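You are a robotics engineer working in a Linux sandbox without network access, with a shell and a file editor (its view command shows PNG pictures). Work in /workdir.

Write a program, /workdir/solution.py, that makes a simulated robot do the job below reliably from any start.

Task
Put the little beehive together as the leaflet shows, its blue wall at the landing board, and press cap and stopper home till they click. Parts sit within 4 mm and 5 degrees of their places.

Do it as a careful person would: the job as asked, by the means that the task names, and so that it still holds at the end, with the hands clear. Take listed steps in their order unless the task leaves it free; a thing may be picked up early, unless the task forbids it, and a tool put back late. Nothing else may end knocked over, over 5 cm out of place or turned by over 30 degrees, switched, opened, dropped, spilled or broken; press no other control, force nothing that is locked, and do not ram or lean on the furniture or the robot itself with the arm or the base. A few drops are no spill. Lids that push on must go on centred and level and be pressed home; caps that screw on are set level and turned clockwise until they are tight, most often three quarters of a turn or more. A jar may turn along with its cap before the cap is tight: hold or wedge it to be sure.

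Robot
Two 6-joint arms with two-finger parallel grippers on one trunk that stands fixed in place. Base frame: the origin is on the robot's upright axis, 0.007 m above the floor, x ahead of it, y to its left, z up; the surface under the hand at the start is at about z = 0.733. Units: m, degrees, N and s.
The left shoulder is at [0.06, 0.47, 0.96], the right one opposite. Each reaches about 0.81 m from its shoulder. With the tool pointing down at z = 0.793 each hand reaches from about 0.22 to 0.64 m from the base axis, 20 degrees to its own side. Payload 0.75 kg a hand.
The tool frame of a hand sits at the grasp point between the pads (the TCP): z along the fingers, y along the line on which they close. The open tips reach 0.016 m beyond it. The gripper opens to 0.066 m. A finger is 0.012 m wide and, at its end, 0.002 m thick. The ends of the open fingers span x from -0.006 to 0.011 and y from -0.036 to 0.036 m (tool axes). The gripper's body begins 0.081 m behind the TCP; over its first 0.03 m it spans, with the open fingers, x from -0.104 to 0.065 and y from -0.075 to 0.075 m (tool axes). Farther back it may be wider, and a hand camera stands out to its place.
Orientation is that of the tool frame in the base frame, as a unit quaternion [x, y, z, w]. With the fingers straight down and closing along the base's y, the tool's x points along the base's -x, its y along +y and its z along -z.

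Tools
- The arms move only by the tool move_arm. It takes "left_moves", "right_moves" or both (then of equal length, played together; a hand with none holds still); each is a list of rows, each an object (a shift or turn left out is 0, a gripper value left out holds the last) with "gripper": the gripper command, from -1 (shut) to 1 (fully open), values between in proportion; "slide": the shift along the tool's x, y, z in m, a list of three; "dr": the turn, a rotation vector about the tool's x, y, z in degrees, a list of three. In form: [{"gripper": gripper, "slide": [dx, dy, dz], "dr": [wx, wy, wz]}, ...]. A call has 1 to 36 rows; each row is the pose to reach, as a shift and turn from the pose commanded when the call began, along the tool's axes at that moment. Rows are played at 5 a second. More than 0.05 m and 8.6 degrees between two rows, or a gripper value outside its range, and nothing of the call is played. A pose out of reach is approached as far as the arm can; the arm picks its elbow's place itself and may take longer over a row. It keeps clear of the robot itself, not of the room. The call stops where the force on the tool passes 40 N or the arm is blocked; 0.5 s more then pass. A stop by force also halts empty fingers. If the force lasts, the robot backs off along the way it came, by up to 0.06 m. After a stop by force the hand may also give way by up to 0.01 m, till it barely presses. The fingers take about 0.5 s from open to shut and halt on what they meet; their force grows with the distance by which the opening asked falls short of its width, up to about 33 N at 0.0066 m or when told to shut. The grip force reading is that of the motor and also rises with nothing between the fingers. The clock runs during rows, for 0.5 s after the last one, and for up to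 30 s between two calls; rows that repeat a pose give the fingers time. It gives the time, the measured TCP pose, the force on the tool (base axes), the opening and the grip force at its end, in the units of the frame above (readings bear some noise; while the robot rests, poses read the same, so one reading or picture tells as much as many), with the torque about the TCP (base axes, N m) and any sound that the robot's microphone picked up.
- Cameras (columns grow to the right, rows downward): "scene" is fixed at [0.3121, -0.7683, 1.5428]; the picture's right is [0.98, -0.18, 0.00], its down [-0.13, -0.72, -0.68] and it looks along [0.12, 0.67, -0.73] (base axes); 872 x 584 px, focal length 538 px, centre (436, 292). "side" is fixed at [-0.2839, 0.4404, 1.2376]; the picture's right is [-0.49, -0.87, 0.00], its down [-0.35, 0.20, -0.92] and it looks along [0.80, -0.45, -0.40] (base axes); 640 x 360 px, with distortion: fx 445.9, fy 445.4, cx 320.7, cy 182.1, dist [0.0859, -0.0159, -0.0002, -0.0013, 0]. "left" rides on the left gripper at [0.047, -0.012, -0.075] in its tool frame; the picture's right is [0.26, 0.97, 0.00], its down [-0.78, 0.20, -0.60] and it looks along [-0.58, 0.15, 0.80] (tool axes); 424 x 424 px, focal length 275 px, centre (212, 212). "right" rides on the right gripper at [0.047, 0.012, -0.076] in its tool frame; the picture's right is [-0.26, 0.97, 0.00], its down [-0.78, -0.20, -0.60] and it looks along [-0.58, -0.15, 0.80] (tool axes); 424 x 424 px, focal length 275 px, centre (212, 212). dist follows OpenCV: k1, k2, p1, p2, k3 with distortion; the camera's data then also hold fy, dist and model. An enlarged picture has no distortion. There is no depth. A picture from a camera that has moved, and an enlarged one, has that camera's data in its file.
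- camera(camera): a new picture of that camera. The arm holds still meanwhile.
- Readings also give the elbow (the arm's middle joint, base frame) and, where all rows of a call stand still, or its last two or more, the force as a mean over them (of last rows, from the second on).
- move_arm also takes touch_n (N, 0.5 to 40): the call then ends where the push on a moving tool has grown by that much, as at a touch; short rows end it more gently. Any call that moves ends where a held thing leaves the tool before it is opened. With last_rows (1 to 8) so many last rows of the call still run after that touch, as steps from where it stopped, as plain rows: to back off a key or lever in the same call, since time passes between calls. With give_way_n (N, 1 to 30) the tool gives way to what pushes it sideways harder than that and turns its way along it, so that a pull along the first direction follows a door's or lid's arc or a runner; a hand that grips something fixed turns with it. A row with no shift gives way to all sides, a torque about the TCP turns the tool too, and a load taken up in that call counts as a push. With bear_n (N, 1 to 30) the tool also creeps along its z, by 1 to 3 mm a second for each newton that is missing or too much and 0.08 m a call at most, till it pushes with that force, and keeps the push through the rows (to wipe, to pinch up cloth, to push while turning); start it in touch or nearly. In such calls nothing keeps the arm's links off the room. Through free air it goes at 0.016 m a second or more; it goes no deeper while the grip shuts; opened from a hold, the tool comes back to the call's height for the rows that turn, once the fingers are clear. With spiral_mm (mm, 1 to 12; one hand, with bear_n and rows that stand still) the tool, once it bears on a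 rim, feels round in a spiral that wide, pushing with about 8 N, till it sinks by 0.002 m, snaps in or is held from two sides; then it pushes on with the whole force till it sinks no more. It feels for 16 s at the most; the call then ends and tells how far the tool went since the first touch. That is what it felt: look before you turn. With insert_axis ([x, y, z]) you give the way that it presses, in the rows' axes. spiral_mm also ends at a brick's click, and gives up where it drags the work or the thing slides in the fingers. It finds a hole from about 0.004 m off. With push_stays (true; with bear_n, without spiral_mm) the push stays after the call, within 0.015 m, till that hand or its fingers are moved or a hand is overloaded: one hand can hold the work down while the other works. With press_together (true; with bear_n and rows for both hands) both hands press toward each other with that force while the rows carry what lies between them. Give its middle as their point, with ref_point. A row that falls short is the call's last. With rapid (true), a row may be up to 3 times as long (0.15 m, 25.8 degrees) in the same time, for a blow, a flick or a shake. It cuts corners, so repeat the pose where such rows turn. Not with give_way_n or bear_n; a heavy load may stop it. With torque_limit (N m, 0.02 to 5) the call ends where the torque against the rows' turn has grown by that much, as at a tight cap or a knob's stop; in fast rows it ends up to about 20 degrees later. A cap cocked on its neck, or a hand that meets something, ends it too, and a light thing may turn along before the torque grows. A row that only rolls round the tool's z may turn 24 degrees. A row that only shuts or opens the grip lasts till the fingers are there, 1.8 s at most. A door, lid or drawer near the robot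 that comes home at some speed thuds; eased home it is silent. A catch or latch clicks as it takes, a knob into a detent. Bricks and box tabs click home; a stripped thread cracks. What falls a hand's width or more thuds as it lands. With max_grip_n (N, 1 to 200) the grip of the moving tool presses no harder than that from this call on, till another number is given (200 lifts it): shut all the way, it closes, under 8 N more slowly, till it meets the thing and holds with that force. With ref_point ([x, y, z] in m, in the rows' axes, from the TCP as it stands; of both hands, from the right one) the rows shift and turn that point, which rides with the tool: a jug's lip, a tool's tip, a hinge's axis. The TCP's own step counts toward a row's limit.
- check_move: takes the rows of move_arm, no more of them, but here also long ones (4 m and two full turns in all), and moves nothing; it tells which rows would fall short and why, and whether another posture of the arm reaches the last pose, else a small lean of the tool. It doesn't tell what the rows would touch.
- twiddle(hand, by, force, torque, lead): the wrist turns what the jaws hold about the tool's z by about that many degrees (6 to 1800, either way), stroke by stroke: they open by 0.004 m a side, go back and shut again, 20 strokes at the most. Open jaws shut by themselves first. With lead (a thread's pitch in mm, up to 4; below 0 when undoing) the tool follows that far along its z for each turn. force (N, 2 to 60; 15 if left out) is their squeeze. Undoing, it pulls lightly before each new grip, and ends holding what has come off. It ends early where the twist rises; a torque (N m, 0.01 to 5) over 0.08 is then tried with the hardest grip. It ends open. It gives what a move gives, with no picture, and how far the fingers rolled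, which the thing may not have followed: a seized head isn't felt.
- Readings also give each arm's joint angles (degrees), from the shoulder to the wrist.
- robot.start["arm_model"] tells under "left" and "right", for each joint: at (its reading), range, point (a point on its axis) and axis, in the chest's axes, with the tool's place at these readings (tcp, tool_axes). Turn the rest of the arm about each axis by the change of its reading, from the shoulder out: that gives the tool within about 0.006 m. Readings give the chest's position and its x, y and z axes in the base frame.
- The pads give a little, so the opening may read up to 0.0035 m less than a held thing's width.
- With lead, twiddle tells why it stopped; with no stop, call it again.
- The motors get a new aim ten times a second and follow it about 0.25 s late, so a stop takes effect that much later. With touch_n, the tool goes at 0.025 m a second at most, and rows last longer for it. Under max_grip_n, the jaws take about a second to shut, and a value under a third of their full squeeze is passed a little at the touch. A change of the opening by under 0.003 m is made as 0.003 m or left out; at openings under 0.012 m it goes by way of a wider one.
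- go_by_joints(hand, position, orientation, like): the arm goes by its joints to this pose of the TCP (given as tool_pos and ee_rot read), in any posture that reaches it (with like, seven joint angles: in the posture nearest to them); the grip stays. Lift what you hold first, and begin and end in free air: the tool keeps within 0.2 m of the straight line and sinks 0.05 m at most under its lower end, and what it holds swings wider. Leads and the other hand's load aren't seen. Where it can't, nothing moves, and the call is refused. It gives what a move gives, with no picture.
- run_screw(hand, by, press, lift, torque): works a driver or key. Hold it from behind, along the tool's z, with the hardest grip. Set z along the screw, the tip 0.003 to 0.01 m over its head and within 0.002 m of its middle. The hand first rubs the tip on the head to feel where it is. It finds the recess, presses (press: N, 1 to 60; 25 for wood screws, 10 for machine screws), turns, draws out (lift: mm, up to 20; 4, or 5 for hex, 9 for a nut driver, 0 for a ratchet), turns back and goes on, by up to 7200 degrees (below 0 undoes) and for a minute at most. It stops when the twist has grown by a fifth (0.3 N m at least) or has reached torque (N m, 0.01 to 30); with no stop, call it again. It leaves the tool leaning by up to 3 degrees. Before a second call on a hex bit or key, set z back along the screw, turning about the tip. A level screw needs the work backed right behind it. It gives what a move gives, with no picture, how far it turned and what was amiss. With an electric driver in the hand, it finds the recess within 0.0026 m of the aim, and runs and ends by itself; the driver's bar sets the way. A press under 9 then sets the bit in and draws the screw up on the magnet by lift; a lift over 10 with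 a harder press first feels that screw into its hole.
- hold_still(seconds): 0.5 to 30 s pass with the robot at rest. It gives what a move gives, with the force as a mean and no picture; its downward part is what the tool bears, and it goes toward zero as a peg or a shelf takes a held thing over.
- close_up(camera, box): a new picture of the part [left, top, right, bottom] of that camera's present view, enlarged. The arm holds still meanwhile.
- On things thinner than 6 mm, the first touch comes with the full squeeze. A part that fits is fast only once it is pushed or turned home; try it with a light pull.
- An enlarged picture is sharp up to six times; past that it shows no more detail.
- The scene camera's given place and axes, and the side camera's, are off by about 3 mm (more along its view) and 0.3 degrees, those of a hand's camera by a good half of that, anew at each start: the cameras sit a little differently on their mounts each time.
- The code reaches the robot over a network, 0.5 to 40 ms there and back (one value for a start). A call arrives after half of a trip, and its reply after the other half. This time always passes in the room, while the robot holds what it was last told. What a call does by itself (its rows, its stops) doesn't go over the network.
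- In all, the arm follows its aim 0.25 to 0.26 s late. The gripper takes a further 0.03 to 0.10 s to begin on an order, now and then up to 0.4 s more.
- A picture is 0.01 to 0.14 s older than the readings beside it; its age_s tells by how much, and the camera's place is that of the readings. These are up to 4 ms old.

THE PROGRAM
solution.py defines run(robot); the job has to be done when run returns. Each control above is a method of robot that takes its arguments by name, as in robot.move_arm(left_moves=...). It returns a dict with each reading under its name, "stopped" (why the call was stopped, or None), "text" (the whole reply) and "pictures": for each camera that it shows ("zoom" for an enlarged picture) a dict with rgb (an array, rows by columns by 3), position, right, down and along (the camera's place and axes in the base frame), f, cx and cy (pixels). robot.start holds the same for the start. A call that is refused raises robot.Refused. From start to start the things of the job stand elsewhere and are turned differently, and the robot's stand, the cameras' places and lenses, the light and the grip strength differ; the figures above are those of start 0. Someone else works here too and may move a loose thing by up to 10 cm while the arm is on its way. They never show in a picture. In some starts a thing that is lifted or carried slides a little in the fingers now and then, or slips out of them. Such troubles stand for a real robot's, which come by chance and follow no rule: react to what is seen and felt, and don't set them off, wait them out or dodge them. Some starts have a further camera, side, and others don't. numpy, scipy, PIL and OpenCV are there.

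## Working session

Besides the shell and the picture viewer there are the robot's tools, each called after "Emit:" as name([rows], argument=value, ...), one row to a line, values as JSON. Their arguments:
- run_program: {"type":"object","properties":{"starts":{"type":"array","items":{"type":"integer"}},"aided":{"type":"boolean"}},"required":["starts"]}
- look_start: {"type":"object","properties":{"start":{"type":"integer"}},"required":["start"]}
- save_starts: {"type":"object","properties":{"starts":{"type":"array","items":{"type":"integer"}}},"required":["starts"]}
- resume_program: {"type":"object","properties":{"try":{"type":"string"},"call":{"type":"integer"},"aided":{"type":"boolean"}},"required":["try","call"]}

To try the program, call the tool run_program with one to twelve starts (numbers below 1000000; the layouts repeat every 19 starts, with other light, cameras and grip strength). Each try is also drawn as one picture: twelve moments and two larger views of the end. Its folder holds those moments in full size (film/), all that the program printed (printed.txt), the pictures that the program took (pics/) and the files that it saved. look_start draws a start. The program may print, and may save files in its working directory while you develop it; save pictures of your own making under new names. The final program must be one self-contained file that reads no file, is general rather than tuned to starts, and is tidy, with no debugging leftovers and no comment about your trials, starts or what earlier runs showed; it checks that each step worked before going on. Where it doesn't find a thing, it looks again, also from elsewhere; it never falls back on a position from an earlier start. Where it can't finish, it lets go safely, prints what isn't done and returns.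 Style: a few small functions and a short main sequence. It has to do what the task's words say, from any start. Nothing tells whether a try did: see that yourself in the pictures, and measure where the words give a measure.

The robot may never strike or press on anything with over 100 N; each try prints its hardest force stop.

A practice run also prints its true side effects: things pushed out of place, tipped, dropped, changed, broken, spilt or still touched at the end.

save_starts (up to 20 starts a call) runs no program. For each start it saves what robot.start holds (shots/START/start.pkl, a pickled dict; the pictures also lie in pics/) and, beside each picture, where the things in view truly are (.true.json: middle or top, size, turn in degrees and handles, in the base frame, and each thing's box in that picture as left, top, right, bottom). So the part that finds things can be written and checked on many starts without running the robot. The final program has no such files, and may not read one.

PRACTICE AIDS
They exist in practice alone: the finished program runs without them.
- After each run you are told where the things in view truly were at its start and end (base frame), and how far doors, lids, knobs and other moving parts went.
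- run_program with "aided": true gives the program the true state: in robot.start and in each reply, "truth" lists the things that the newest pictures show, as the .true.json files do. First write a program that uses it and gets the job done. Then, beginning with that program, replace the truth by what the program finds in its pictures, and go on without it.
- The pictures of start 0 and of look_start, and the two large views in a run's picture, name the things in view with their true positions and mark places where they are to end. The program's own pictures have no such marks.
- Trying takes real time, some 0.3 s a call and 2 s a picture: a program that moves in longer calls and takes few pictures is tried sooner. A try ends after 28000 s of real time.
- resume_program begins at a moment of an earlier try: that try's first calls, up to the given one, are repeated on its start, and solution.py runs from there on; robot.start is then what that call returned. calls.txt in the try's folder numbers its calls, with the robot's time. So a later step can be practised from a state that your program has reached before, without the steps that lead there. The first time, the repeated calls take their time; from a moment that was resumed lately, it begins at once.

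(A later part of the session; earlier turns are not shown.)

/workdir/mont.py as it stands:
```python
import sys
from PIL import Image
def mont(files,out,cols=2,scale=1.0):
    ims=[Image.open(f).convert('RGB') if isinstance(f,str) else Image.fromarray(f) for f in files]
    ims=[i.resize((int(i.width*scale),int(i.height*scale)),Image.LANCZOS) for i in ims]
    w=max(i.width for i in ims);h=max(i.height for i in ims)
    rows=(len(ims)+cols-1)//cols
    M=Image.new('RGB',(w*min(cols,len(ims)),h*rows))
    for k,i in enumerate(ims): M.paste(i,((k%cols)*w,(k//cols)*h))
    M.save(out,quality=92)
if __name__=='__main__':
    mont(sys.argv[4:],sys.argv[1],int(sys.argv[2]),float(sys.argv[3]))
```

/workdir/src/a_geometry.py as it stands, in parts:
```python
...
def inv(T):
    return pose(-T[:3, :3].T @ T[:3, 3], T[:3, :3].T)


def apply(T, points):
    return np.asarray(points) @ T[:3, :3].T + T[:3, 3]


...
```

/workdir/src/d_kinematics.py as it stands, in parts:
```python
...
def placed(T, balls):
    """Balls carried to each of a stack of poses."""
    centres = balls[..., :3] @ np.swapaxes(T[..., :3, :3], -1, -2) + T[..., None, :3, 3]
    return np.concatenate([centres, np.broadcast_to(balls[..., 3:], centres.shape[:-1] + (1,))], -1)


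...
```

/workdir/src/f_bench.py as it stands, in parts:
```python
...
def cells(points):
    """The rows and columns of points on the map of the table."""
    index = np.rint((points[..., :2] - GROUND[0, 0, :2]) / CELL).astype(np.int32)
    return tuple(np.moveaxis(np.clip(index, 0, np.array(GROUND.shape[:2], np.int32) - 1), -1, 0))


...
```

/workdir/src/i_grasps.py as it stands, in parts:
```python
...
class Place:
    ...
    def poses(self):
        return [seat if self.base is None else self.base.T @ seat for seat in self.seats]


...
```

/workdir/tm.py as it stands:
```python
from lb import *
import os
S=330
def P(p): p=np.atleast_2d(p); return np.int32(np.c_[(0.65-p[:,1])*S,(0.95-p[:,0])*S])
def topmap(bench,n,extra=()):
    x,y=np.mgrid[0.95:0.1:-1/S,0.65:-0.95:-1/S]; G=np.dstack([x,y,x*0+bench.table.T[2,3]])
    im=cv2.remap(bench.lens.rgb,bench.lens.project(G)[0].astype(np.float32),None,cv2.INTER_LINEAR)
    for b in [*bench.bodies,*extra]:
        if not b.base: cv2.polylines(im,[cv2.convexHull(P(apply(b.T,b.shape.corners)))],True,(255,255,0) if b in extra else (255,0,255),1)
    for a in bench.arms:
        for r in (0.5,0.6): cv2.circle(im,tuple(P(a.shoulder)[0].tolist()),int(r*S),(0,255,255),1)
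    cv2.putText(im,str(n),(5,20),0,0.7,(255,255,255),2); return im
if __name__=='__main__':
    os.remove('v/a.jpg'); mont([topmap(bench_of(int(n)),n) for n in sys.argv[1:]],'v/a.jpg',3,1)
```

```bash
cd /workdir && cat src/j_handling.py src/k_dragging.py; cat t5.py lb.py par
```

```text
# ---------------------------------------------------------------- taking and passing on

def opening(bench, part, tool, width):
    """The finger gap that leaves the most room both inside and outside the fingers."""
    gaps = np.minimum(width + np.arange(5, 28, 2), 66)
    outside = room(placed(tool, np.array([hand_balls(gap) for gap in gaps])), bench.obstacles(part)) / MM
    return gaps[np.argmax(np.minimum(outside + 1, (gaps - width) / 2) + gaps / 50)]


def confirm(bench, part, points=None, scale=1.0):
    """Looks at a part, and complains if it or the hive does not show where it should be."""
    support = bench.look(part, points, scale)
    for body in (part, *bench.named("floor")):
        if astray(support[body]):
            raise Trouble(f"the {body.name} is not where it was")


def pinch(bench, arm, part, grasp, width):
    """Brings the open fingers round a part, looking on the way, and shuts them."""
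    gap = opening(bench, part, part.T @ grasp, width)
    travel(bench, arm, part.T @ grasp @ shift(z=-50), gap)
    confirm(bench, part, scale=3)
    arm.glide(part.T @ grasp @ shift(z=-22))
    confirm(bench, part, around(apply(part.T @ grasp, PINCH * MM), 30))
    arm.settle(part.T @ grasp @ shift(z=-20), [PINCH * MM], (gap - width) / 4 + 0.5, 3)
    arm.glide(part.T @ grasp, 8, free=False)
    if arm.settle(part.T @ grasp, [PINCH * MM], 1.5, 2, free=False) > 4:
        raise Trouble(f"the fingers do not get round the {part.name}")
    arm.grip(0)
    if not max(width - 4, 0.8) < arm.gap < width + 3:
        arm.grip(gap)
        raise Trouble(f"the fingers missed the {part.name}")


def seize(arm, part, at):
    """Notes that the part is now in the hand, with the pinched place squarely between the fingers."""
    A = inv(arm.T) @ part.T @ at
    swing = Rotation.align_vectors([(0, np.sign(A[1, 1]), 0)], [A[:3, 1]])[0].as_rotvec()
    arm.held, arm.hold, part.base = part, at @ inv(nudged(A, np.r_[0, -A[1, 3], 0, swing])), arm


def let_go(bench, arm, part):
    """Opens the fingers as far as there is room, and draws them back."""
    arm.held = None
    arm.grip(opening(bench, part, arm.T, arm.gap + 1))
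    arm.glide(arm.T @ shift(z=-32), 10)


def take(bench, arm, part, k, lean):
    """Picks a part up with one of its grasps."""
    grasps = grasps_of(part.name)
    pinch(bench, arm, part, grasps.askew(lean)[k], grasps.width[k])
    seize(arm, part, grasps.at[k])
    arm.glide(shift(z=LIFT) @ arm.T, 6, free=False)
    confirm(bench, part, scale=2)


def hand_over(bench, giver, onward):
    """Passes a part to the other hand, which takes it by the grasp that is best for what follows."""
    part, taker = giver.held, bench.other(giver)
    grasps = grasps_of(part.name)
    k, meeting = plan_meeting(bench, giver, onward)
    park(bench, taker)
    travel(bench, giver, meeting)
    pinch(bench, taker, part, grasps.T[k], grasps.width[k])
    seize(taker, part, grasps.at[k])
    let_go(bench, giver, part)
    park(bench, giver)
    return taker


def fetch(bench, part, place):
    """Gets a part into a hand that can set it in its place."""
    if part.base not in bench.arms:
        onward = onward_costs(bench, part, place, 2)
        picks = {arm: pick_costs(bench, arm, part) for arm in bench.arms}
        arm = min(bench.arms, key=lambda arm: (picks[arm][0] + onward[arm]).min())
        costs = picks[arm][0] + onward[arm]
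        if not np.isfinite(costs.min()):
            raise Trouble(f"the {part.name} is out of reach")
        park(bench, bench.other(arm))
        take(bench, arm, part, costs.argmin(), picks[arm][1][costs.argmin()])
    for later in (1, 0, 0):
        arm = part.base
        onward = onward_costs(bench, part, place, later)[bench.other(arm)]
        direct = place_costs(bench, arm, part, place, arm.hold[None], np.array([arm.gap]))[0][0]
        if direct <= HAND_OVER_COST + 1 + (grasps_of(part.name).beside(arm.hold, arm.gap) + onward).min():
            break
        hand_over(bench, arm, onward)
    return part.base


# ---------------------------------------------------------------- setting parts in

def put_down(bench, arm, place):
    """Sets the held part on the table."""
    part = arm.held
    seat = place.poses()[place_costs(bench, arm, part, place, arm.hold[None], np.array([arm.gap]))[1][0]]
    travel(bench, arm, shift(z=place.entry + HOVER) @ seat @ arm.hold)
    confirm(bench, part, scale=3)
    arm.glide(shift(z=-2) @ seat @ arm.hold, 5, free=False)
    part.base, part.T = None, seat
    let_go(bench, arm, part)
    confirm(bench, part, scale=3)


def press_home(arm):
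    """Pushes straight down, ever harder, till there is a click; tells whether there was one."""
    rest, ordered, J = arm.aim, backward(arm.shoulder, arm.aim), jacobian(arm.shoulder, arm.q)
    torque = -(J[:3] + np.cross(J[3:].T, arm.T[:3, :3] @ PINCH * MM).T)[2]
    for newtons in range(4, 36, 4):
        text = arm.send(np.array(line(arm.aim, forward(arm.shoulder, ordered + newtons * torque / STIFFNESS)[0], 4, 2)))
        log('press', newtons, arm.force, arm.T[:3, 3] * 1e3)
        if (clicked := "snap" in text or "click" in text) or np.linalg.norm(arm.force) > 32:
            break
    arm.send(np.array(line(arm.aim, rest, 10, 4)))
    return clicked


def set_in(bench, arm, place):
    """Lowers the held part into its place and lets it go."""
    part = arm.held
    costs, choice = place_costs(bench, arm, part, place, arm.hold[None], np.array([arm.gap]))
    seat = lambda: place.poses()[choice[0]]
    goal = lambda height: shift(z=height) @ seat() @ arm.hold
    heights = lambda: (apply(part.T, place.feet) - apply(seat(), place.feet))[:, 2] / MM
    mouth = lambda: around(apply(shift(z=place.mouth) @ seat(), place.feet), 22)
    travel(bench, arm, goal(place.entry + HOVER))
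    confirm(bench, part, scale=3)
    if place.entry > place.mouth:
        arm.settle(goal(place.entry + 6), apply(inv(arm.hold), [(0, 0, 0)]), (1.5, 1.5, 5), 3)
    for attempt in range(5):
        arm.glide(goal(place.mouth + 5), 10)
        confirm(bench, part, mouth())
        arm.settle(goal(place.mouth + 3), apply(inv(arm.hold), place.feet), (0.7, 0.7, 2))
        arm.glide(goal(place.mouth - 7), 3, free=False)
        confirm(bench, part, mouth())
        log('   mouth', offset(seat(), part.T) * SC, heights().max() - place.mouth)
        if heights().max() < place.mouth - 3:
            break
    else:
        raise Trouble(f"the {part.name} does not go in")
    arm.glide(goal(place.drop - 2), 8, free=False)
    log('   down', offset(seat(), part.T) * SC)
    if part.name in ("stopper", "cap"):
        press_home(arm)
    part.base = place.base
    let_go(bench, arm, part)
    part.T = seat()
    confirm(bench, part, scale=3)
    log('   SEATED', part.name, (inv(seat()) @ part.T)[:3, 3] * 1e3, offset(seat(), part.T)[3:] / DEG)
# ---------------------------------------------------------------- drawing things within reach

DRAGGING = {  # the reach of the friction under a thing and how far the hand trails its command (mm)
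    "floor": (115, 13), "wall rack": (90, 13), "roof": (120, 5)}
OUT_OF_REACH = 25


def wrists(tools):
    return tools[..., :3, 3] - HAND_LENGTH * tools[..., :3, 2]


@functools.cache
def placing_needs(place):
    """Where over the floor a wrist may be to set a part in, and at what cost."""
    part, grasps = Body(place.name, SHAPES[place.name], np.eye(4)), grasps_of(place.name)
    hive = [Body("floor", SHAPES["floor"], np.eye(4))]
    hive += [Body(done.name, SHAPES[done.name], done.seats[0]) for done in LEAFLET[:LEAFLET.index(place)]]
    hands, options = np.array([hand_balls(width + 5) for width in grasps.width]), []
    for seat in place.seats[:2]:
        cost = slant_cost(part, grasps.T, seat) + nearness_cost(placed(shift(z=place.drop) @ seat @ grasps.T, hands), hive)
        options.append(np.c_[wrists(shift(z=place.entry + HOVER) @ seat @ grasps.T), cost][cost < 10])
    return np.unique(np.vstack(options).round(3), axis=0)


def picking_needs(bench, part, ground):
    """Where over its ground a wrist may be to pick a part up, and at what cost."""
    grasps, options = grasps_of(part.name), []
    hands = np.array([hand_balls(width + 10) for width in grasps.width])
    for degrees, price in leans(part):
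        tools = part.T @ grasps.askew(degrees)
        cost = nearness_cost(placed(tools, hands), [bench.table, *(b for b in bench.group(ground) if b is not part)])
        cost += 2 * price + twist_cost(part, grasps.T, tools) + 4 * (1 + tools[:, 2, 2]) ** 2
        options.append(np.c_[wrists(inv(ground.T) @ shift(z=LIFT) @ tools), cost][cost < OUT_OF_REACH])
    return np.unique(np.vstack(options).round(3), axis=0)


def reach_cost(bench, needs, poses):
    """For each pose of a ground, how hard it is for the arms to meet all these needs."""
    shoulders = np.array([arm.shoulder for arm in bench.arms]) - poses[:, None, :3, 3]
    shoulders, total = np.float32(shoulders @ poses[:, :3, :3]), 0
    for options in map(np.float32, needs):
        at = options[:, :3]
        span = np.sqrt((shoulders ** 2).sum(2)[..., None] + (at ** 2).sum(1) - 2 * shoulders @ at.T)
        cost = options[:, 3] + (np.clip(span - 0.545, 0, 0.05) / 0.028) ** 2 + (span > 0.594) * (OUT_OF_REACH + 300 * (span - 0.594))
        total += cost.min((1, 2))
    return total


def drag_grips(bench, ground):
    """The best grip of each arm at each place by which a thing can be dragged: cost, arm, part, hold and width."""
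    grips = {}
    for part in bench.group(ground):
        for arm in bench.arms if part.name in ("floor", "roof") or ground.name == "wall rack" != part.name else ():
            grasps, (costs, lean) = grasps_of(part.name), pick_costs(bench, arm, part, lift=0)
            for k in np.argsort(costs)[:np.isfinite(costs).sum()]:
                if part is ground or grasps.at[k][2, 3] < 30 * MM:  # a wall that is drawn by its top climbs out of its slot
                    grips.setdefault((arm, part, *grasps.at[k][:3, 3]), (costs[k], arm, part, grasps.askew(lean[k])[k], grasps.width[k]))
    return sorted(grips.values(), key=lambda grip: grip[0])[:6]


def trail(ground, handles, steps):
    """The poses (way, step) of a thing that is drawn by a point of it, on each of several ways."""
    middle = apply(ground.T, ground.shape.middle)[:2] @ [1, 1j]
    hand = handles[:, :2] @ [1, 1j]
    lever, turned, poses = hand - middle, np.zeros(len(hand)), []
    for step in steps.T:
        swing = (lever.conj() * step).imag / ((DRAGGING[ground.name][0] * MM) ** 2 + np.abs(lever) ** 2)
        hand, lever, turned = hand + step, lever * np.exp(1j * swing), turned + swing
        origin = hand - lever - middle * np.exp(1j * turned)
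        M = np.tile(np.eye(4), (len(hand), 1, 1))
        M[:, :3, :3], M[:, 0, 3], M[:, 1, 3] = about("z", turned), origin.real, origin.imag
        poses.append(M @ ground.T)
    return np.stack(poses, 1)


def off_the_mat(bench):
    """A map of where the table ends, or where something stands that is no part of the job."""
    known = bench.mat | np.any([footprint(body.shape, [body.T]) for body in bench.resting()], 0)
    return cv2.morphologyEx(np.uint8(known), cv2.MORPH_CLOSE, cv2.getStructuringElement(cv2.MORPH_ELLIPSE, (35, 35))) == 0


def plan_drag(bench, ground, merit, movable):
    """The best of many ways to drag a thing: its grip, poses and the loose things in the way; None if none gains."""
    grips, random, count = drag_grips(bench, ground), np.random.default_rng(0), 3000
    if not grips:
        return None
    choice = random.integers(len(grips), size=count)
    holds = np.array([inv(ground.T) @ part.T @ hold for _, _, part, hold, _ in grips])[choice]
    bend = random.uniform(-2.2, 2.2, (count, 1)) * np.clip((np.arange(20) - random.uniform(1, 12, (count, 1))) / 3, 0, 1)
    poses = trail(ground, apply(ground.T, holds[:, :3] @ np.r_[PINCH * MM, 1]),
                  15 * MM * np.exp(1j * (random.uniform(0, 2 * np.pi, (count, 1)) + bend)))
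    shoulders = np.array([grip[1].shoulder for grip in grips])[choice, None]
    blocked = np.linalg.norm(wrists(poses @ holds[:, None]) - shoulders, axis=2) > 0.597
    cost = 2 + 0.5 * np.array([grip[0] for grip in grips])[choice, None] + 0.15 * np.arange(20)
    rim = GROUND[np.abs(distances(footprint(ground.shape, [ground.T])) + 4) < 0.1]
    rim = rim[np.unique(rim // (16 * MM), axis=0, return_index=True)[1]] + ground.T[:3, 3] * UP
    passed = cells(placed(poses.astype(np.float32), np.float32(apply(inv(ground.T), rim))))
    in_the_way = {}
    for body in [None, *(body for body in bench.resting(*bench.group(ground)) if not body.base)]:
        away = distances(footprint(body.shape, [body.T]) if body else off_the_mat(bench))
        gap, at_first = away[passed].min(2), away[cells(rim)].min()
        struck = np.maximum.accumulate(gap < np.minimum(at_first - 4 + np.arange(20), 16), 1)
        if body in movable:
            in_the_way[body] = struck | (gap < min(at_first - 4, 40 if body.shape.radius < 0.1 else 0)) | (at_first < 0)
            cost += in_the_way[body] * (1 + 25 * body.shape.radius)
        else:
            blocked |= struck
    free = ~np.maximum.accumulate(blocked, 1)
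    cost[~free] = np.inf
    cost[free] += merit(poses[free])
    for way in np.argsort(cost.min(1))[:60]:
        last = cost[way].argmin()
        if cost[way, last] > merit(ground.T[None])[0]:
            break
        arm, loose = grips[choice[way]][1], [body for body, struck in in_the_way.items() if struck[way, last]]
        postures = backward(arm.shoulder, poses[way, :last + 1] @ holds[way])
        spare = room(arm.balls(postures, 30), bench.obstacles(*bench.group(ground), *loose))
        if np.isfinite(strain(postures)).all() and spare.min() > 8 * MM:
            log('   drag plan', ground.name, 'cost %.1f merit %.1f from %.1f' % (cost[way, last], merit(poses[way, last][None])[0], merit(ground.T[None])[0]), offset(ground.T, poses[way, last])[[0, 1, 5]] * SC[[0, 1, 5]], last + 1, [b.name for b in loose])
            return grips[choice[way]][1:], poses[way, :last + 1], loose
    return None


def drag(bench, ground, grip, poses):
    """Pinches a thing and draws it over the mat, the wrist turning along with it."""
    arm, part, hold, width = grip
    moves = poses @ inv(ground.T)
    park(bench, bench.other(arm))
    pinch(bench, arm, part, hold, width)
    tools = np.array([arm.T, *(moves @ arm.T)])
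    leads = unit(np.diff(tools[:, :3] @ np.r_[PINCH * MM, 1], axis=0)) * DRAGGING[ground.name][1] * MM
    ahead = [arm.T, *(pose(lead) @ T for lead, T in zip(leads, tools[1:]))]
    arm.follow([arm.joints_for(T) for a, b in zip(ahead, ahead[1:]) for T in line(a, b, 8, 4)], free=False)
    arm.follow([arm.q], free=False)
    short = (apply(arm.T, PINCH * MM) - apply(tools[-1], PINCH * MM)) * [1, 1, 0]
    log('   dragged, short', short * 1e3, 'gap', arm.gap)
    for body in bench.group(ground):
        body.T = pose(short) @ moves[-1] @ body.T
    let_go(bench, arm, part)
    confirm(bench, ground, scale=6)


def set_aside(bench, part, swept):
    """Puts a loose thing down on the bare mat, clear of the swept area."""
    taken = np.any([footprint(body.shape, [body.T]) for body in bench.resting(part)], 0)
    spare = np.minimum(np.minimum(distances(swept) - 10, distances(taken)), distances(off_the_mat(bench)) + 10)
    resting = max(lying(part.shape), key=lambda T: T[2, :3] @ part.T[2, :3])
    turned = [turn("z", heading(part.T @ inv(resting)) + yaw) @ resting for yaw in (0, -30, 30, -60, 60, -90, 90)]
    spots = GROUND[::4, ::4][spare[::4, ::4] > 20] + bench.table.T[:3, 3]
    seats = (np.array([pose(spot) for spot in spots])[:, None] @ turned).reshape(-1, 4, 4)
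    gap = spare[cells(placed(seats, part.shape.balls))].min(1)
    arm = min(bench.arms, key=lambda arm: pick_costs(bench, arm, part)[0].min())
    middles = (seats @ np.r_[part.shape.middle, 1])[:, :2]
    cost = (np.abs(np.linalg.norm(middles - arm.shoulder[:2], axis=1) - 0.42) / 0.12) ** 3
    cost += np.linalg.norm(middles - part.middle[:2], axis=1) / 0.2 + (np.maximum(60 - gap, 0) / 25) ** 2
    best = [k for k in np.argsort(cost) if gap[k] > 12][:72:3]
    if not best:
        raise Trouble(f"there is no room for the {part.name}")
    place = Place(part.name, seats[best], entry=10)
    put_down(bench, fetch(bench, part, place), place)


def bring(bench, ground, merit):
    """Drags a thing, in as many pulls as are of use, to where its pose has the least cost."""
    for _ in range(4):
        if merit(ground.T[None])[0] < 3:
            break
        movable = [body for body in bench.resting(ground) if not body.base and body.name in PINCHES and body.name != "floor"
                   and min(pick_costs(bench, arm, body)[0].min() for arm in bench.arms) < 5]
        plan = plan_drag(bench, ground, merit, movable)
        if plan is None:
            break
        grip, poses, loose = plan
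        for part in sorted(loose, key=lambda body: -body.shape.radius):
            set_aside(bench, part, footprint(ground.shape, poses))
        drag(bench, ground, grip, poses)


def within_reach(bench, place, part):
    """Sees to it that the arms get to the hive's empty places and to the next part."""
    if place is LEAFLET[0]:
        bring(bench, place.base, functools.partial(reach_cost, bench, [placing_needs(later) for later in LEAFLET]))
    ground = part.base or part
    if ground in bench.arms or ground.name not in ("wall rack", "roof"):
        return
    stock = bench.group(ground)[1:] or [part]
    needs = [picking_needs(bench, body, ground) for body in stock]
    weight = 0 if ground is part else 1 if len(stock) > 1 else 30
    bring(bench, ground, lambda poses: reach_cost(bench, needs, poses) + weight * straying_cost(ground, poses))


def straying_cost(body, poses):
    """The cost of leaving a thing that is no part of the hive away from where it stood."""
    away = np.linalg.norm((poses - body.home) @ np.r_[body.shape.middle, 1], axis=1) / (30 * MM)
    turned = np.linalg.norm((poses - body.home)[:, :2, 0], axis=1) / (18 * DEG)
    excess = np.maximum(np.maximum(away, turned) - 1, 0)
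    return np.minimum(12 * excess, 4) + 0.3 * excess
"""offline drag planning with teleports"""
from tm import *
import dev
G=dev.__dict__; O=[]
G['log']=lambda *a:O.append(' '.join(map(str,a[1:])))
def drag_(bench,ground,grip,poses):
    M=poses[-1]@inv(ground.T); O[-1]+=f' {grip[0].side}'
    for b in bench.group(ground): b.T=M@b.T
def fetch_(bench,part,place):
    on=onward_costs(bench,part,place,0); c={a:pick_costs(bench,a,part)[0]+on[a] for a in bench.arms}; a=min(c,key=lambda a:c[a].min()); k=c[a].argmin(); g=grasps_of(part.name)
    O[-1]+=f' [{c[a][k]:.0f}]'; part.T=place.poses()[place_costs(bench,a,part,place,g.T[k:k+1],g.width[k:k+1])[1][0]]
G.update(drag=drag_,fetch=fetch_,put_down=lambda *a:0)
np.set_printoptions(precision=0)
for n in map(int,sys.argv[1:]):
    bench=bench_of(n); fl=bench.named('floor')[0]; O.clear(); t=time.time(); o=[]
    for c in('scene','left','right'): bench.chart(View(bench.robot.start['pictures'][c]))
    bench.mat|=footprint(Shape([Solid(np.vstack([apply(b.T,b.shape.corners) for b in bench.bodies])/MM,'mat')]),[np.eye(4)])
    for place in LEAFLET:
        place.base=fl
        c=[b for b in bench.named(place.name) if b.base is not fl]
        if not c: continue
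        part=max(c,key=lambda b:b.T[0,3])
        try: within_reach(bench,place,part)
        except Trouble as e: O.append(str(e))
        if place is LEAFLET[0]: Image.fromarray(topmap(bench,n)).save(f'v/m{n:02d}.png')
        pk=min(pick_costs(bench,a,part)[0].min() for a in bench.arms)
        on=onward_costs(bench,part,place,0); pl=min(c.min() for c in on.values())
        if pk>4 or pl>4: o.append(f"{place.name[:5]} {pk:.0f}>{pl:.0f}")
        part.T=place.poses()[0]; part.base=fl
    print(n,'%.0fs'%(time.time()-t),'d %.2f'%min(np.linalg.norm((fl.T[:3,3]-a.shoulder)[:2]) for a in bench.arms),' | '.join(o),*['\n    '+x for x in O])
"""offline bench of a layout"""
from dev import *
from mock import Mock
LAY=pickle.load(open('/workdir/v/lay.pkl','rb'))
def bench_of(n):
    r=Mock(n,globals()); bench=Bench(r); B=truebodies(things(n),True); bench.bodies=B
    bench.table.T=shift(z=bench.named('floor')[0].T[2,3]/MM)
    for k,T in LAY[n].items(): B.append(Body(k,SHAPES[k],T))
    for b in B:
        if 'wall' in b.name and b.name!='wall rack': b.base=bench.named('wall rack')[0]
        if b.name in('frame','slab','feeder') and b.T[2,3]>bench.table.T[2,3]+0.003 and bench.named('frame rack'): b.base=bench.named('frame rack')[0]
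    return bench
#!/bin/bash
# par script.py : all 19 layouts on two cpus
export OMP_NUM_THREADS=1 OPENBLAS_NUM_THREADS=1
python3 $1 0 1 2 3 4 5 6 7 8 9 > /tmp/a.txt 2>&1 & python3 $1 10 11 12 13 14 15 16 17 18 > /tmp/b.txt 2>&1; wait; cat /tmp/a.txt /tmp/b.txt
```

```bash
cd /workdir && cat exp/devkit.py exp/sk.py tm.py dev.py lg lk.py mock.py build.py
```

```text
import pickle,time,os,sys,traceback
np.set_printoptions(precision=1,suppress=True,linewidth=220)
SC=np.array([1e3]*3+[1/DEG]*3)
_T0=time.time()
def log(*a):
    with open('log.txt','a') as f: print(f'[{PX.n if PX else 0} {time.time()-_T0:.0f}]',*a,file=f)
PX=None
class Proxy:
    def __init__(s,r,n=0): s.r=r; s.start=r.start; s.Refused=r.Refused; s.n=n; s.last=r.start
    def __getattr__(s,k):
        if k.startswith('__'): raise AttributeError(k)
        def f(**kw):
            s.n+=1; o=getattr(s.r,k)(**kw)
            if 'clock' in o: s.last=o
            extra=[l for l in o['text'].split('\n') if l and not l.startswith(('clock','left_','right_','chest','left joints','right joints'))]
            if extra and k not in('camera','close_up'): log(k,extra)
            return o
        return f
NAMES={'hive floor':'floor','blue front wall':'blue wall','white back wall':'white wall','end wall':'end wall','yellow entrance slide':'yellow slide','green vent slide':'green slide','comb frame':'frame','black feeder':'feeder','sugar slab':'slab','crown board':'crown board','queen cage':'cage','hive roof':'roof'}
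def from_truth(bench,TT):
    B=[]
    for t in TT:
        n=NAMES[t['name']]; S=SHAPES[n]
        B.append(Body(n,S,pose(t['centre'])@turn('z',t['yaw'])@turn('x',-90 if t['tilt']==90 else t['tilt'])@pose(-S.middle)))
    g=lambda n:[b for b in B if b.name==n][0]
    wr=Body('wall rack',SHAPES['wall rack'],g('blue wall').T@shift(z=-6)); fr=Body('frame rack',SHAPES['frame rack'],g('slab').T@shift(z=-6))
    bench.table.T=shift(z=g('floor').T[2,3]/MM)
    for b in B:
        if 'wall' in b.name: b.base=wr
        if b.name in('frame','slab','feeder') and b.T[2,3]>bench.table.T[2,3]+0.003: b.base=fr
    bench.bodies=B+[wr,fr]
def overlay(view,bodies,others=(),k=1,spacing=4):
    im=cv2.resize(view.rgb,None,fx=k,fy=k,interpolation=cv2.INTER_CUBIC)
    px=visible_edges(view,bodies,others,spacing)[1]
    for p in (px+0.5)*k-0.5: cv2.circle(im,(int(p[0]*16),int(p[1]*16)),8,(255,0,255),-1,cv2.LINE_AA,4)
    return im
_shoot,_look=Bench.shoot,Bench.look
SHOTS=[]
def shoot_(s,*a,**k):
    v=_shoot(s,*a,**k); SHOTS.append(v); return v
def slim(v): return dict(rgb=cv2.imencode('.png',v.rgb)[1],T=v.T,f=v.f,c=v.centre)
def look_(s,part,*a,**k):
    SHOTS.clear(); b4={o:o.T for o in s.arms}; P={b:b.T for b in s.bodies}; t=time.process_time()
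    sup=_look(s,part,*a,**k)
    log('look',part.name,'%.2f/%d'%sup[part],'moved',offset(P[part],part.T)*SC,*[f'{o.side} {offset(b4[o],o.T)*SC}' for o in s.arms if np.abs(offset(b4[o],o.T)*SC).max()>0.5],len(SHOTS),'views','all %.2f'%(sum(a*n for a,n in sup.values())/max(1,sum(n for a,n in sup.values()))),'cpu %.1f'%(time.process_time()-t))
    rb=[b for arm in s.arms for b in arm.bodies()]
    pickle.dump(dict(views=[slim(v) for v in SHOTS],bodies=[(b.name,b.T,P[b]) for b in s.bodies],part=s.bodies.index(part),robot=[(b.name,b.T) for b in rb],truth=PX.last.get('truth')),open(f'look{PX.n:04d}.pkl','wb'))
    return sup
Bench.shoot,Bench.look=shoot_,look_
_settle=Arm.settle
def settle_(s,T,*a,**k):
    n=PX.n; r=_settle(s,T,*a,**k); log('settle',s.side,PX.n-n,'calls miss %.2f'%r,offset(s.T,T)*SC); return r
Arm.settle=settle_
class _P(pickle.Pickler):
    def persistent_id(s,o):
        if isinstance(o,Proxy): return 'robot'
        if isinstance(o,Shape): return next((k for k,v in {**SHAPES,'TABLE':TABLE}.items() if v is o))
        if isinstance(o,type) and globals().get(o.__name__) is o: return 'class '+o.__name__
class _U(pickle.Unpickler):
    def persistent_load(s,k): return PX if k=='robot' else globals()[k[6:]] if k.startswith('class ') else {**SHAPES,'TABLE':TABLE}[k]
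def snap(bench,tag=''):
    log('SNAP',tag,'call',PX.n,'clock',PX.last['clock']); _P(open(f'snap{PX.n:04d}.pkl','wb')).dump((PX.n,bench))
def begin(robot,resume=None):
    global PX
    PX=Proxy(robot)
    if resume:
        PX.n,bench=_U(open(resume,'rb')).load(); return bench
    return Bench(PX)
def state(arm,tag,T=None): log(tag,arm.side,'gap %.1f'%arm.gap,'F',arm.force,'grip',PX.last[arm.side+'_grasp_force'],'' if T is None else offset(arm.T,T)*SC)
_find=find
def find(bench,owner,view,group,att):
    t=time.process_time(); m=_find(bench,owner,view,group,att); b=group[0]
    log('find',b.name,owner.side,'%.2f'%m,b.middle*1e3,'%.0f'%heading(b.T),'tilt %.0f'%(np.arccos(np.clip(b.T[2,2],-1,1))/DEG),'cpu %.1f'%(time.process_time()-t)); return m
_glance=Bench.glance
def dump(s,P=None,part=0):
    rb=[b for arm in s.arms for b in arm.bodies()]
    pickle.dump(dict(views=[slim(v) for v in SHOTS],bodies=[(b.name,b.T,(P or {}).get(b,b.T)) for b in s.bodies],part=part,robot=[(b.name,b.T) for b in rb],truth=PX.last.get('truth')),open(f'look{PX.n:04d}.pkl','wb'))
def glance_(s,o):
    SHOTS.clear(); b4=getattr(o,'T',None); v=_glance(s,o)
    log('glance',o.side,'' if b4 is None else offset(b4,o.T)*SC); dump(s); return v
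Bench.glance=glance_
def _wrap(name,fmt):
    f=globals()[name]
    def g(*a,**k):
        log(name.upper(),*fmt(*a,**k)); return f(*a,**k)
    globals()[name]=g
def _gd(G): return f'at {apply(G,PINCH*MM)*1e3} z {G[:3,2]} y {G[:3,1]}'
_wrap('pinch',lambda b,arm,part,G,w:(arm.side,part.name,_gd(G),w,'q',backward(arm.shoulder,part.T@G)/DEG))
_wrap('seize',lambda arm,part,at:(arm.side,'gap %.1f'%arm.gap))
_wrap('set_in',lambda b,arm,pl:(arm.side,pl.name,_gd(arm.hold)))
def lay_truth(bench):
    from_truth(bench,PX.start['truth']); F=pickle.load(open('/workdir/v/floors.pkl','rb')); n=min(F,key=lambda k:np.linalg.norm(F[k]-bench.named('floor')[0].middle))
    for k,T in pickle.load(open('/workdir/v/lay.pkl','rb'))[n].items(): bench.bodies.append(Body(k,SHAPES[k],T))
_follow=Arm.follow
def follow_(s,postures,gap=None,free=True):
    d=dict(side=s.side,q0=s.q.copy(),aim0=s.aim,postures=np.array(postures),bands=s.friction.bands.copy(),free=free,held=s.held and s.held.name,sh=s.shoulder)
    r=_follow(s,postures,gap,free)
    d.update(n=PX.n,q1=s.q.copy(),aim=s.aim,ja=PX.last.get(s.side+'_joint angles'),F=s.force)
    with open('follow.pkl','ab') as f: pickle.dump(d,f)
    return r
Arm.follow=follow_
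def prepare(robot):
    bench=begin(robot); lay_truth(bench)
    for owner in outlooks(bench):
        view=bench.glance(owner); bench.chart(view)
        if owner is bench:
            fit([view],bench.bodies,[Play([view,bench.lens],spread(4,0.3))],bench.limbs(),(20,8,5))
            for n in ('cap','stopper'):
                g=[Body(n,SHAPES[n],np.eye(4))]
                if not bench.named(n) and find(bench,owner,view,g,attitudes_of(n))>0.14: bench.bodies+=g
    snap(bench,'survey'); return bench
RES='/workdir/runs/017_start9/snap0784.pkl'
ONLY=range(14,17)
def run(robot):
    bench=begin(robot,RES) if RES else prepare(robot)
    fl=bench.named('floor')[0]
    for i,place in enumerate(LEAFLET):
        place.base=fl
        if i not in ONLY: continue
        for attempt in range(3):
            try:
                if attempt: take_stock(bench)
                part=max([b for b in bench.named(place.name) if b.base is not fl],key=lambda b:b.T[0,3]+(b.base in bench.arms))
                within_reach(bench,place,part)
                arm=fetch(bench,part,place); snap(bench,'fetched '+place.name)
                set_in(bench,arm,place); snap(bench,f'done {i} '+place.name); break
            except Trouble as e:
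                log('TROUBLE',e); snap(bench,'trouble')
                if 'reach' in str(e): break
                if 'floor' not in str(e): return
from lb import *
import os
S=330
def P(p): p=np.atleast_2d(p); return np.int32(np.c_[(0.65-p[:,1])*S,(0.95-p[:,0])*S])
def topmap(bench,n,extra=()):
    x,y=np.mgrid[0.95:0.1:-1/S,0.65:-0.95:-1/S]; G=np.dstack([x,y,x*0+bench.table.T[2,3]])
    im=cv2.remap(bench.lens.rgb,bench.lens.project(G)[0].astype(np.float32),None,cv2.INTER_LINEAR)
    for b in [*bench.bodies,*extra]:
        if not b.base: cv2.polylines(im,[cv2.convexHull(P(apply(b.T,b.shape.corners)))],True,(255,255,0) if b in extra else (255,0,255),1)
    for a in bench.arms:
        for r in (0.5,0.6): cv2.circle(im,tuple(P(a.shoulder)[0].tolist()),int(r*S),(0,255,255),1)
    cv2.putText(im,str(n),(5,20),0,0.7,(255,255,255),2); return im
if __name__=='__main__':
    os.remove('v/a.jpg'); mont([topmap(bench_of(int(n)),n) for n in sys.argv[1:]],'v/a.jpg',3,1)
import glob,json,pickle,time,sys
for _f in sorted(glob.glob('/workdir/src/*.py')): exec(compile(open(_f).read(),_f,'exec'))
from PIL import Image
from mont import mont
from tr import things
np.set_printoptions(precision=2,suppress=True,linewidth=200)
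def loadpic(f):
    f=f.replace('.png','');p=json.load(open(f+'.json'));p['rgb']=np.array(Image.open(f+'.png').convert('RGB'));return p
def overlay(view,bodies,others=(),k=1,spacing=3):
    im=cv2.resize(view.rgb,None,fx=k,fy=k,interpolation=cv2.INTER_CUBIC)
    px=visible_edges(view,bodies,others,spacing)[1]
    for p in (px+0.5)*k-0.5: cv2.circle(im,(int(p[0]*16),int(p[1]*16)),8,(255,0,255),-1,cv2.LINE_AA,4)
    return im
def rectify(view,T,axes,level,ur,vr,s=8,grid=5,gain=1.0):
    """plane picture: axes like 'xy' (u right, v up), third coordinate = level (mm)"""
    i,j=['xyz'.index(a) for a in axes];k=3-i-j
    u=np.arange(ur[0],ur[1],1/s);v=np.arange(vr[1],vr[0],-1/s)
    P=np.zeros((len(v),len(u),3));P[...,i]=u[None];P[...,j]=v[:,None];P[...,k]=level
    px=view.project(apply(T,P*MM))[0].astype(np.float32)
    im=cv2.remap(view.rgb,px,None,cv2.INTER_CUBIC); im=np.clip(im*gain,0,255).astype(np.uint8)
    for a in range(int(np.ceil(ur[0]/grid))*grid,int(ur[1]),grid):
        x=int(round((a-ur[0])*s))
        for b in range(int(np.ceil(vr[0]/grid))*grid,int(vr[1]),grid):
            y=int(round((vr[1]-b)*s)); cv2.drawMarker(im,(x,y),(0,255,255),cv2.MARKER_CROSS,5 if a%(2*grid)==0 and b%(2*grid)==0 else 2)
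            if b%(2*grid)==0: cv2.putText(im,str(b),(0,y+4),0,0.4,(255,255,255),1)
        if a%(2*grid)==0: cv2.putText(im,str(a),(x-9,10),0,0.4,(255,255,255),1)
    return im
def truepose(t,shape):
    T=pose(t['centre'])@turn('z',t['yaw'])@pose(-shape.middle); return T
NAMES={'hive floor':'floor','blue front wall':'blue wall','white back wall':'white wall','end wall':'end wall','yellow entrance slide':'yellow slide','green vent slide':'green slide','comb frame':'frame','black feeder':'feeder','sugar slab':'slab','crown board':'crown board','queen cage':'cage','hive roof':'roof'}
SC=np.array([1e3]*3+[1/DEG]*3)
def truebodies(TT,slides=False):
    B=[]
    for t in TT:
        n=NAMES[t['name']]
        if 'slide' in n:
            if slides: B.append(Body(n,SHAPES[n],pose(t['centre'])@turn('z',t['yaw'])@turn('x',-90 if t['tilt']==90 else t['tilt'])@pose(-SHAPES[n].middle)))
            continue
        B.append(Body(n,SHAPES[n],truepose(t,SHAPES[n])))
        if n=='blue wall': B.append(Body('wall rack',SHAPES['wall rack'],B[-1].T@shift(z=-6)))
        if n=='slab': B.append(Body('frame rack',SHAPES['frame rack'],B[-1].T@shift(z=-6)))
    return B
#!/bin/bash
cat /workdir/runs/$1/log.txt | tr -s ' ' | sed 's/\[ /[/g; s/ \]/]/g; s/np.float64//g'
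"""python3 lk.py RUNDIR [call numbers...] : overlays of looks"""
from dev import *
import os
def load(f):
    d=pickle.load(open(f,'rb')); V=[]
    for v in d['views']: V.append(View(dict(rgb=cv2.imdecode(v['rgb'],1),f=v['f'],cx=v['c'][0]+.5,cy=v['c'][1]+.5,right=0,down=0,along=0),v['T']))
    B=[Body(n,SHAPES[n],T) for n,T,_ in d['bodies']]; R=[]; k=0
    for n,T in d['robot']:
        R.append(Body(n,FINGERS[(-1,1)[k%2]] if n=='finger' else PALM if n=='palm' else LINK,T)); k+=n=='finger'
    return V,B,R,d
if __name__=='__main__':
    ims=[]
    for a in sys.argv[2:]:
        n,_,which=a.partition(':')
        V,B,R,d=load(f'{glob.glob("runs/"+sys.argv[1])[0]}/look{int(n):04d}.pkl')
        for k,v in enumerate(V):
            if which and str(k) not in which: continue
            im=overlay(v,B,R,spacing=4)
            if im.shape[1]>500: im=cv2.resize(im[:,144:728],(424,424),interpolation=cv2.INTER_AREA)
            ims.append(im)
    if os.path.exists('v/a.jpg'): os.remove('v/a.jpg')
    mont(ims,'v/a.jpg',3 if len(ims)>4 else 2,float(os.environ.get('K',1)))
"""kinematic stand-in for the robot: python3 mock.py START [real-look]  (runs solution.py in /tmp/mock)"""
import sys,os,pickle,numpy as np
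from scipy.spatial.transform import Rotation
from tr import things
class Mock:
    class Refused(Exception): pass
    def __init__(s,n,G):
        s.G=G; s.start=pickle.load(open(f'/workdir/shots/{n}/start.pkl','rb')); s.start['truth']=things(n); s.st={k:v for k,v in s.start.items() if k!='pictures'}
        s.aim={h:G['pose'](s.st[h+'_tool_pos'],Rotation.from_quat(s.st[h+'_ee_rot']).as_matrix()) for h in('left','right')}; s.width={'left':0,'right':0}
    def reply(s,**k): return {**s.st,'stopped':None,'text':'',**k}
    def move_arm(s,**k):
        G=s.G
        for h in('left','right'):
            rows=k.get(h+'_moves')
            if not rows: continue
            assert len(rows)<=36; A=P=s.aim[h]
            for r in rows:
                N=A@G['pose'](r.get('slide',(0,0,0)),Rotation.from_rotvec(r.get('dr',(0,0,0)),degrees=True).as_matrix()); d=G['apart'](P,N); assert d[0]<=50 and d[1]<=8.6,d; P=N
                if 'gripper' in r: s.st[h+'_finger_gap']=max(0.033*(1+r['gripper']),s.width[h])
            s.aim[h]=P; s.st[h+'_tool_pos']=P[:3,3].copy(); s.st[h+'_ee_rot']=Rotation.from_matrix(P[:3,:3]).as_quat(); s.st['clock']+=0.5+0.2*len(rows)
        return s.reply(text='click' if os.environ.get('CLICK') else '')
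    def hold_still(s,seconds): return s.reply()
    def camera(s,camera): return s.reply(pictures={camera:s.start['pictures'][camera]})
    def close_up(s,camera,box):
        h,w=s.start['pictures'][camera]['rgb'].shape[:2]; assert 0<=box[0]<box[2]<=w and 0<=box[1]<box[3]<=h,box
        return dict(stopped=None,text='',pictures={'zoom':s.start['pictures'][camera]})
if __name__=='__main__':
    G={'__name__':'sol'}; exec(compile(open('solution.py').read(),'solution.py','exec'),G)
    r=Mock(int(sys.argv[1]),G); d=f'/tmp/mock{sys.argv[1]}'; os.makedirs(d,exist_ok=True); os.chdir(d); os.system('rm -f *')
    if len(sys.argv)<3: G['fit']=lambda v,b,*a,**k:{x:(0.5,200) for x in b}
    if 'pinch' in G:
        _p=G['pinch']
        def p(b,arm,part,g,w): r.width[arm.side]=(w-0.7)/1e3; return _p(b,arm,part,g,w)
        G['pinch']=p
    G['run'](r); print(open('log.txt').read()[-3000:])
import glob,sys
def source(extra=None,main=True):
    fs=[f for f in sorted(glob.glob('/workdir/src/*.py'))]
    return '\n\n'.join(open(f).read().rstrip('\n')+'\n' for f in fs+(extra or []))
if __name__=='__main__':
    open('/workdir/solution.py','w').write(source(sys.argv[1:]))
```

```bash
cd /workdir && python3 - <<'E'
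import re
s=open('src/k_dragging.py').read()
s=s.replace("passed = cells(placed(poses.astype(np.float32), np.float32(apply(inv(ground.T), rim))))","passed = cells(placed(np.float32(poses @ inv(ground.T)), np.float32(np.pad(rim, ((0, 0), (0, 1))))))")
open('src/k_dragging.py','w').write(s)
E
time ./par t5.py
```

```text
0 12s d 0.47 crown inf>1 
    floor cost 31.7 merit 14.5 from 269.4 [ -66. -267.   -5.] 20 ['green slide', 'crown board', 'roof', 'cap'] [7] [inf] [0] [1] right 
    floor cost 11.7 merit 9.2 from 14.5 [-35.  -6. -14.] 4 [] right
1 12s d 0.53  
    floor cost 34.2 merit 27.6 from 107.9 [-41.  18.  12.] 4 ['green slide', 'cage'] [1] [0] left 
    floor cost 24.3 merit 19.1 from 27.6 [-59. -67. -21.] 9 ['cage'] [0] left 
    roof cost 9.3 merit 0.1 from 44.1 [-102.  -51.  -12.] 8 [] right
2 17s d 0.46 white inf>0 
    floor cost 12.9 merit 8.9 from 13.2 [-28. -59. -10.] 5 ['cap'] [2] right 
    wall rack cost 8.0 merit 3.3 from 14.1 [-29.   6. -13.] 3 ['cage'] [0] right
3 11s d 0.45 white 15>0 | blue  4>0 
    floor cost 18.8 merit 9.0 from 145.0 [ -81. -262.   20.] 20 ['roof'] [inf] right
4 10s d 0.51  
    floor cost 23.1 merit 14.1 from 101.0 [ -36. -122.    2.] 9 ['yellow slide', 'green slide', 'cap'] [1] [0] [2] right
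5 21s d 0.46 white inf>0 | blue  inf>0 | end w 10>0 
    floor cost 23.0 merit 8.9 from 147.9 [-115. -193.  -32.] 19 ['yellow slide', 'roof', 'cap'] [0] [0] [1] right
6 14s d 0.46 white 8>0 | blue  5>0 | yello inf>0 
    floor cost 21.3 merit 10.0 from 129.1 [ -78. -200.  -60.] 20 ['roof', 'stopper'] [0] [0] right
7 11s d 0.47  
    floor cost 28.9 merit 10.2 from 278.4 [-106. -264.   -4.] 20 ['green slide', 'crown board', 'roof', 'stopper', 'cap'] [2] [5] [1] [0] [1] right
8 16s d 0.44 white 15>0 | roof 9>0 
    floor cost 29.2 merit 14.2 from 318.9 [ -93. -262.    5.] 20 ['crown board', 'roof', 'cap'] [inf] [inf] [1] right 
    floor cost 11.5 merit 8.6 from 14.2 [-44. -86. -13.] 7 [] right
9 14s d 0.47  
    floor cost 17.1 merit 9.7 from 20.9 [-68.  -5.  21.] 7 ['yellow slide', 'green slide'] [1] [1] right 
    wall rack cost 9.3 merit 5.8 from 10.6 [-28.   2.  -5.] 2 [] right
10 15s d 0.44 white inf>0 | blue  6>0 
    floor cost 21.8 merit 8.7 from 104.7 [ -71. -196.  -36.] 17 ['crown board', 'roof'] [0] [0] right
11 12s d 0.45 white inf>0 | blue  inf>0 | end w inf>0 | end w 16>0 
    floor cost 20.0 merit 8.6 from 352.5 [-152. -163.   16.] 16 ['yellow slide', 'roof'] [0] [1] right
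12 10s d 0.47  
    floor cost 21.0 merit 9.1 from 135.9 [-105. -168.  -14.] 14 ['yellow slide', 'crown board', 'cage'] [0] [0] [0] right
13 11s d 0.48  
    floor cost 31.7 merit 12.6 from 238.3 [ -64. -292.    7.] 20 ['yellow slide', 'crown board', 'cage', 'roof', 'cap'] [2] [0] [1] [0] [2] right
14 15s d 0.61 white inf>0 | blue  inf>inf | end w 11>5 | yello 0>inf | frame 0>6 
    floor cost 170.5 merit 159.6 from 615.5 [-95. -49.  -9.] 9 ['yellow slide', 'green slide', 'cage', 'cap'] [0] [1] [0] [2] right 
    floor cost 157.4 merit 155.4 from 159.6 [-1.  7. -4.] 1 [] right 
    floor cost 148.1 merit 146.1 from 155.4 [-6.  5. -4.] 1 [] right 
    floor cost 133.9 merit 131.8 from 146.1 [ 9. 12. -7.] 2 [] right 
    roof cost 6.2 merit 0.1 from 14.6 [-85.   8.  -9.] 6 [] right
15 11s d 0.49 white inf>0 | blue  inf>0 | end w inf>0 | end w 5>0 
    floor cost 20.8 merit 13.1 from 161.5 [ -87. -136.    7.] 11 ['green slide', 'cage'] [0] [0] right
16 13s d 0.45  
    floor cost 25.8 merit 8.7 from 320.3 [-158. -233.  -25.] 20 ['green slide', 'crown board', 'roof', 'cap'] [0] [0] [0] [1] right 
    wall rack cost 8.5 merit 5.1 from 14.0 [-6. 28.  5.] 2 [] left
17 13s d 0.43 green 5>0 
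    floor cost 25.6 merit 8.4 from 211.8 [ -94. -264.    5.] 20 ['green slide', 'crown board', 'roof', 'cap'] [0] [4] [1] [1] right
18 11s d 0.51  
    floor cost 63.2 merit 52.6 from 404.7 [ -73. -196.   -5.] 14 ['crown board', 'stopper', 'cap'] [0] [0] [1] right 
    floor cost 18.3 merit 14.2 from 52.6 [-32. -19. -18.] 5 ['stopper'] [0] right 
    roof cost 11.3 merit 0.7 from 48.2 [-110.  -73.   -9.] 9 [] right
real	2m17.210s
user	3m52.646s
sys	0m11.603s
```

```bash
cd /workdir && python3 mont.py v/a.jpg 3 1 v/m00.png v/m03.png v/m07.png v/m08.png v/m14.png v/m06.png v/m05.png v/m15.png v/m10.png
```

```text
(no output)
```

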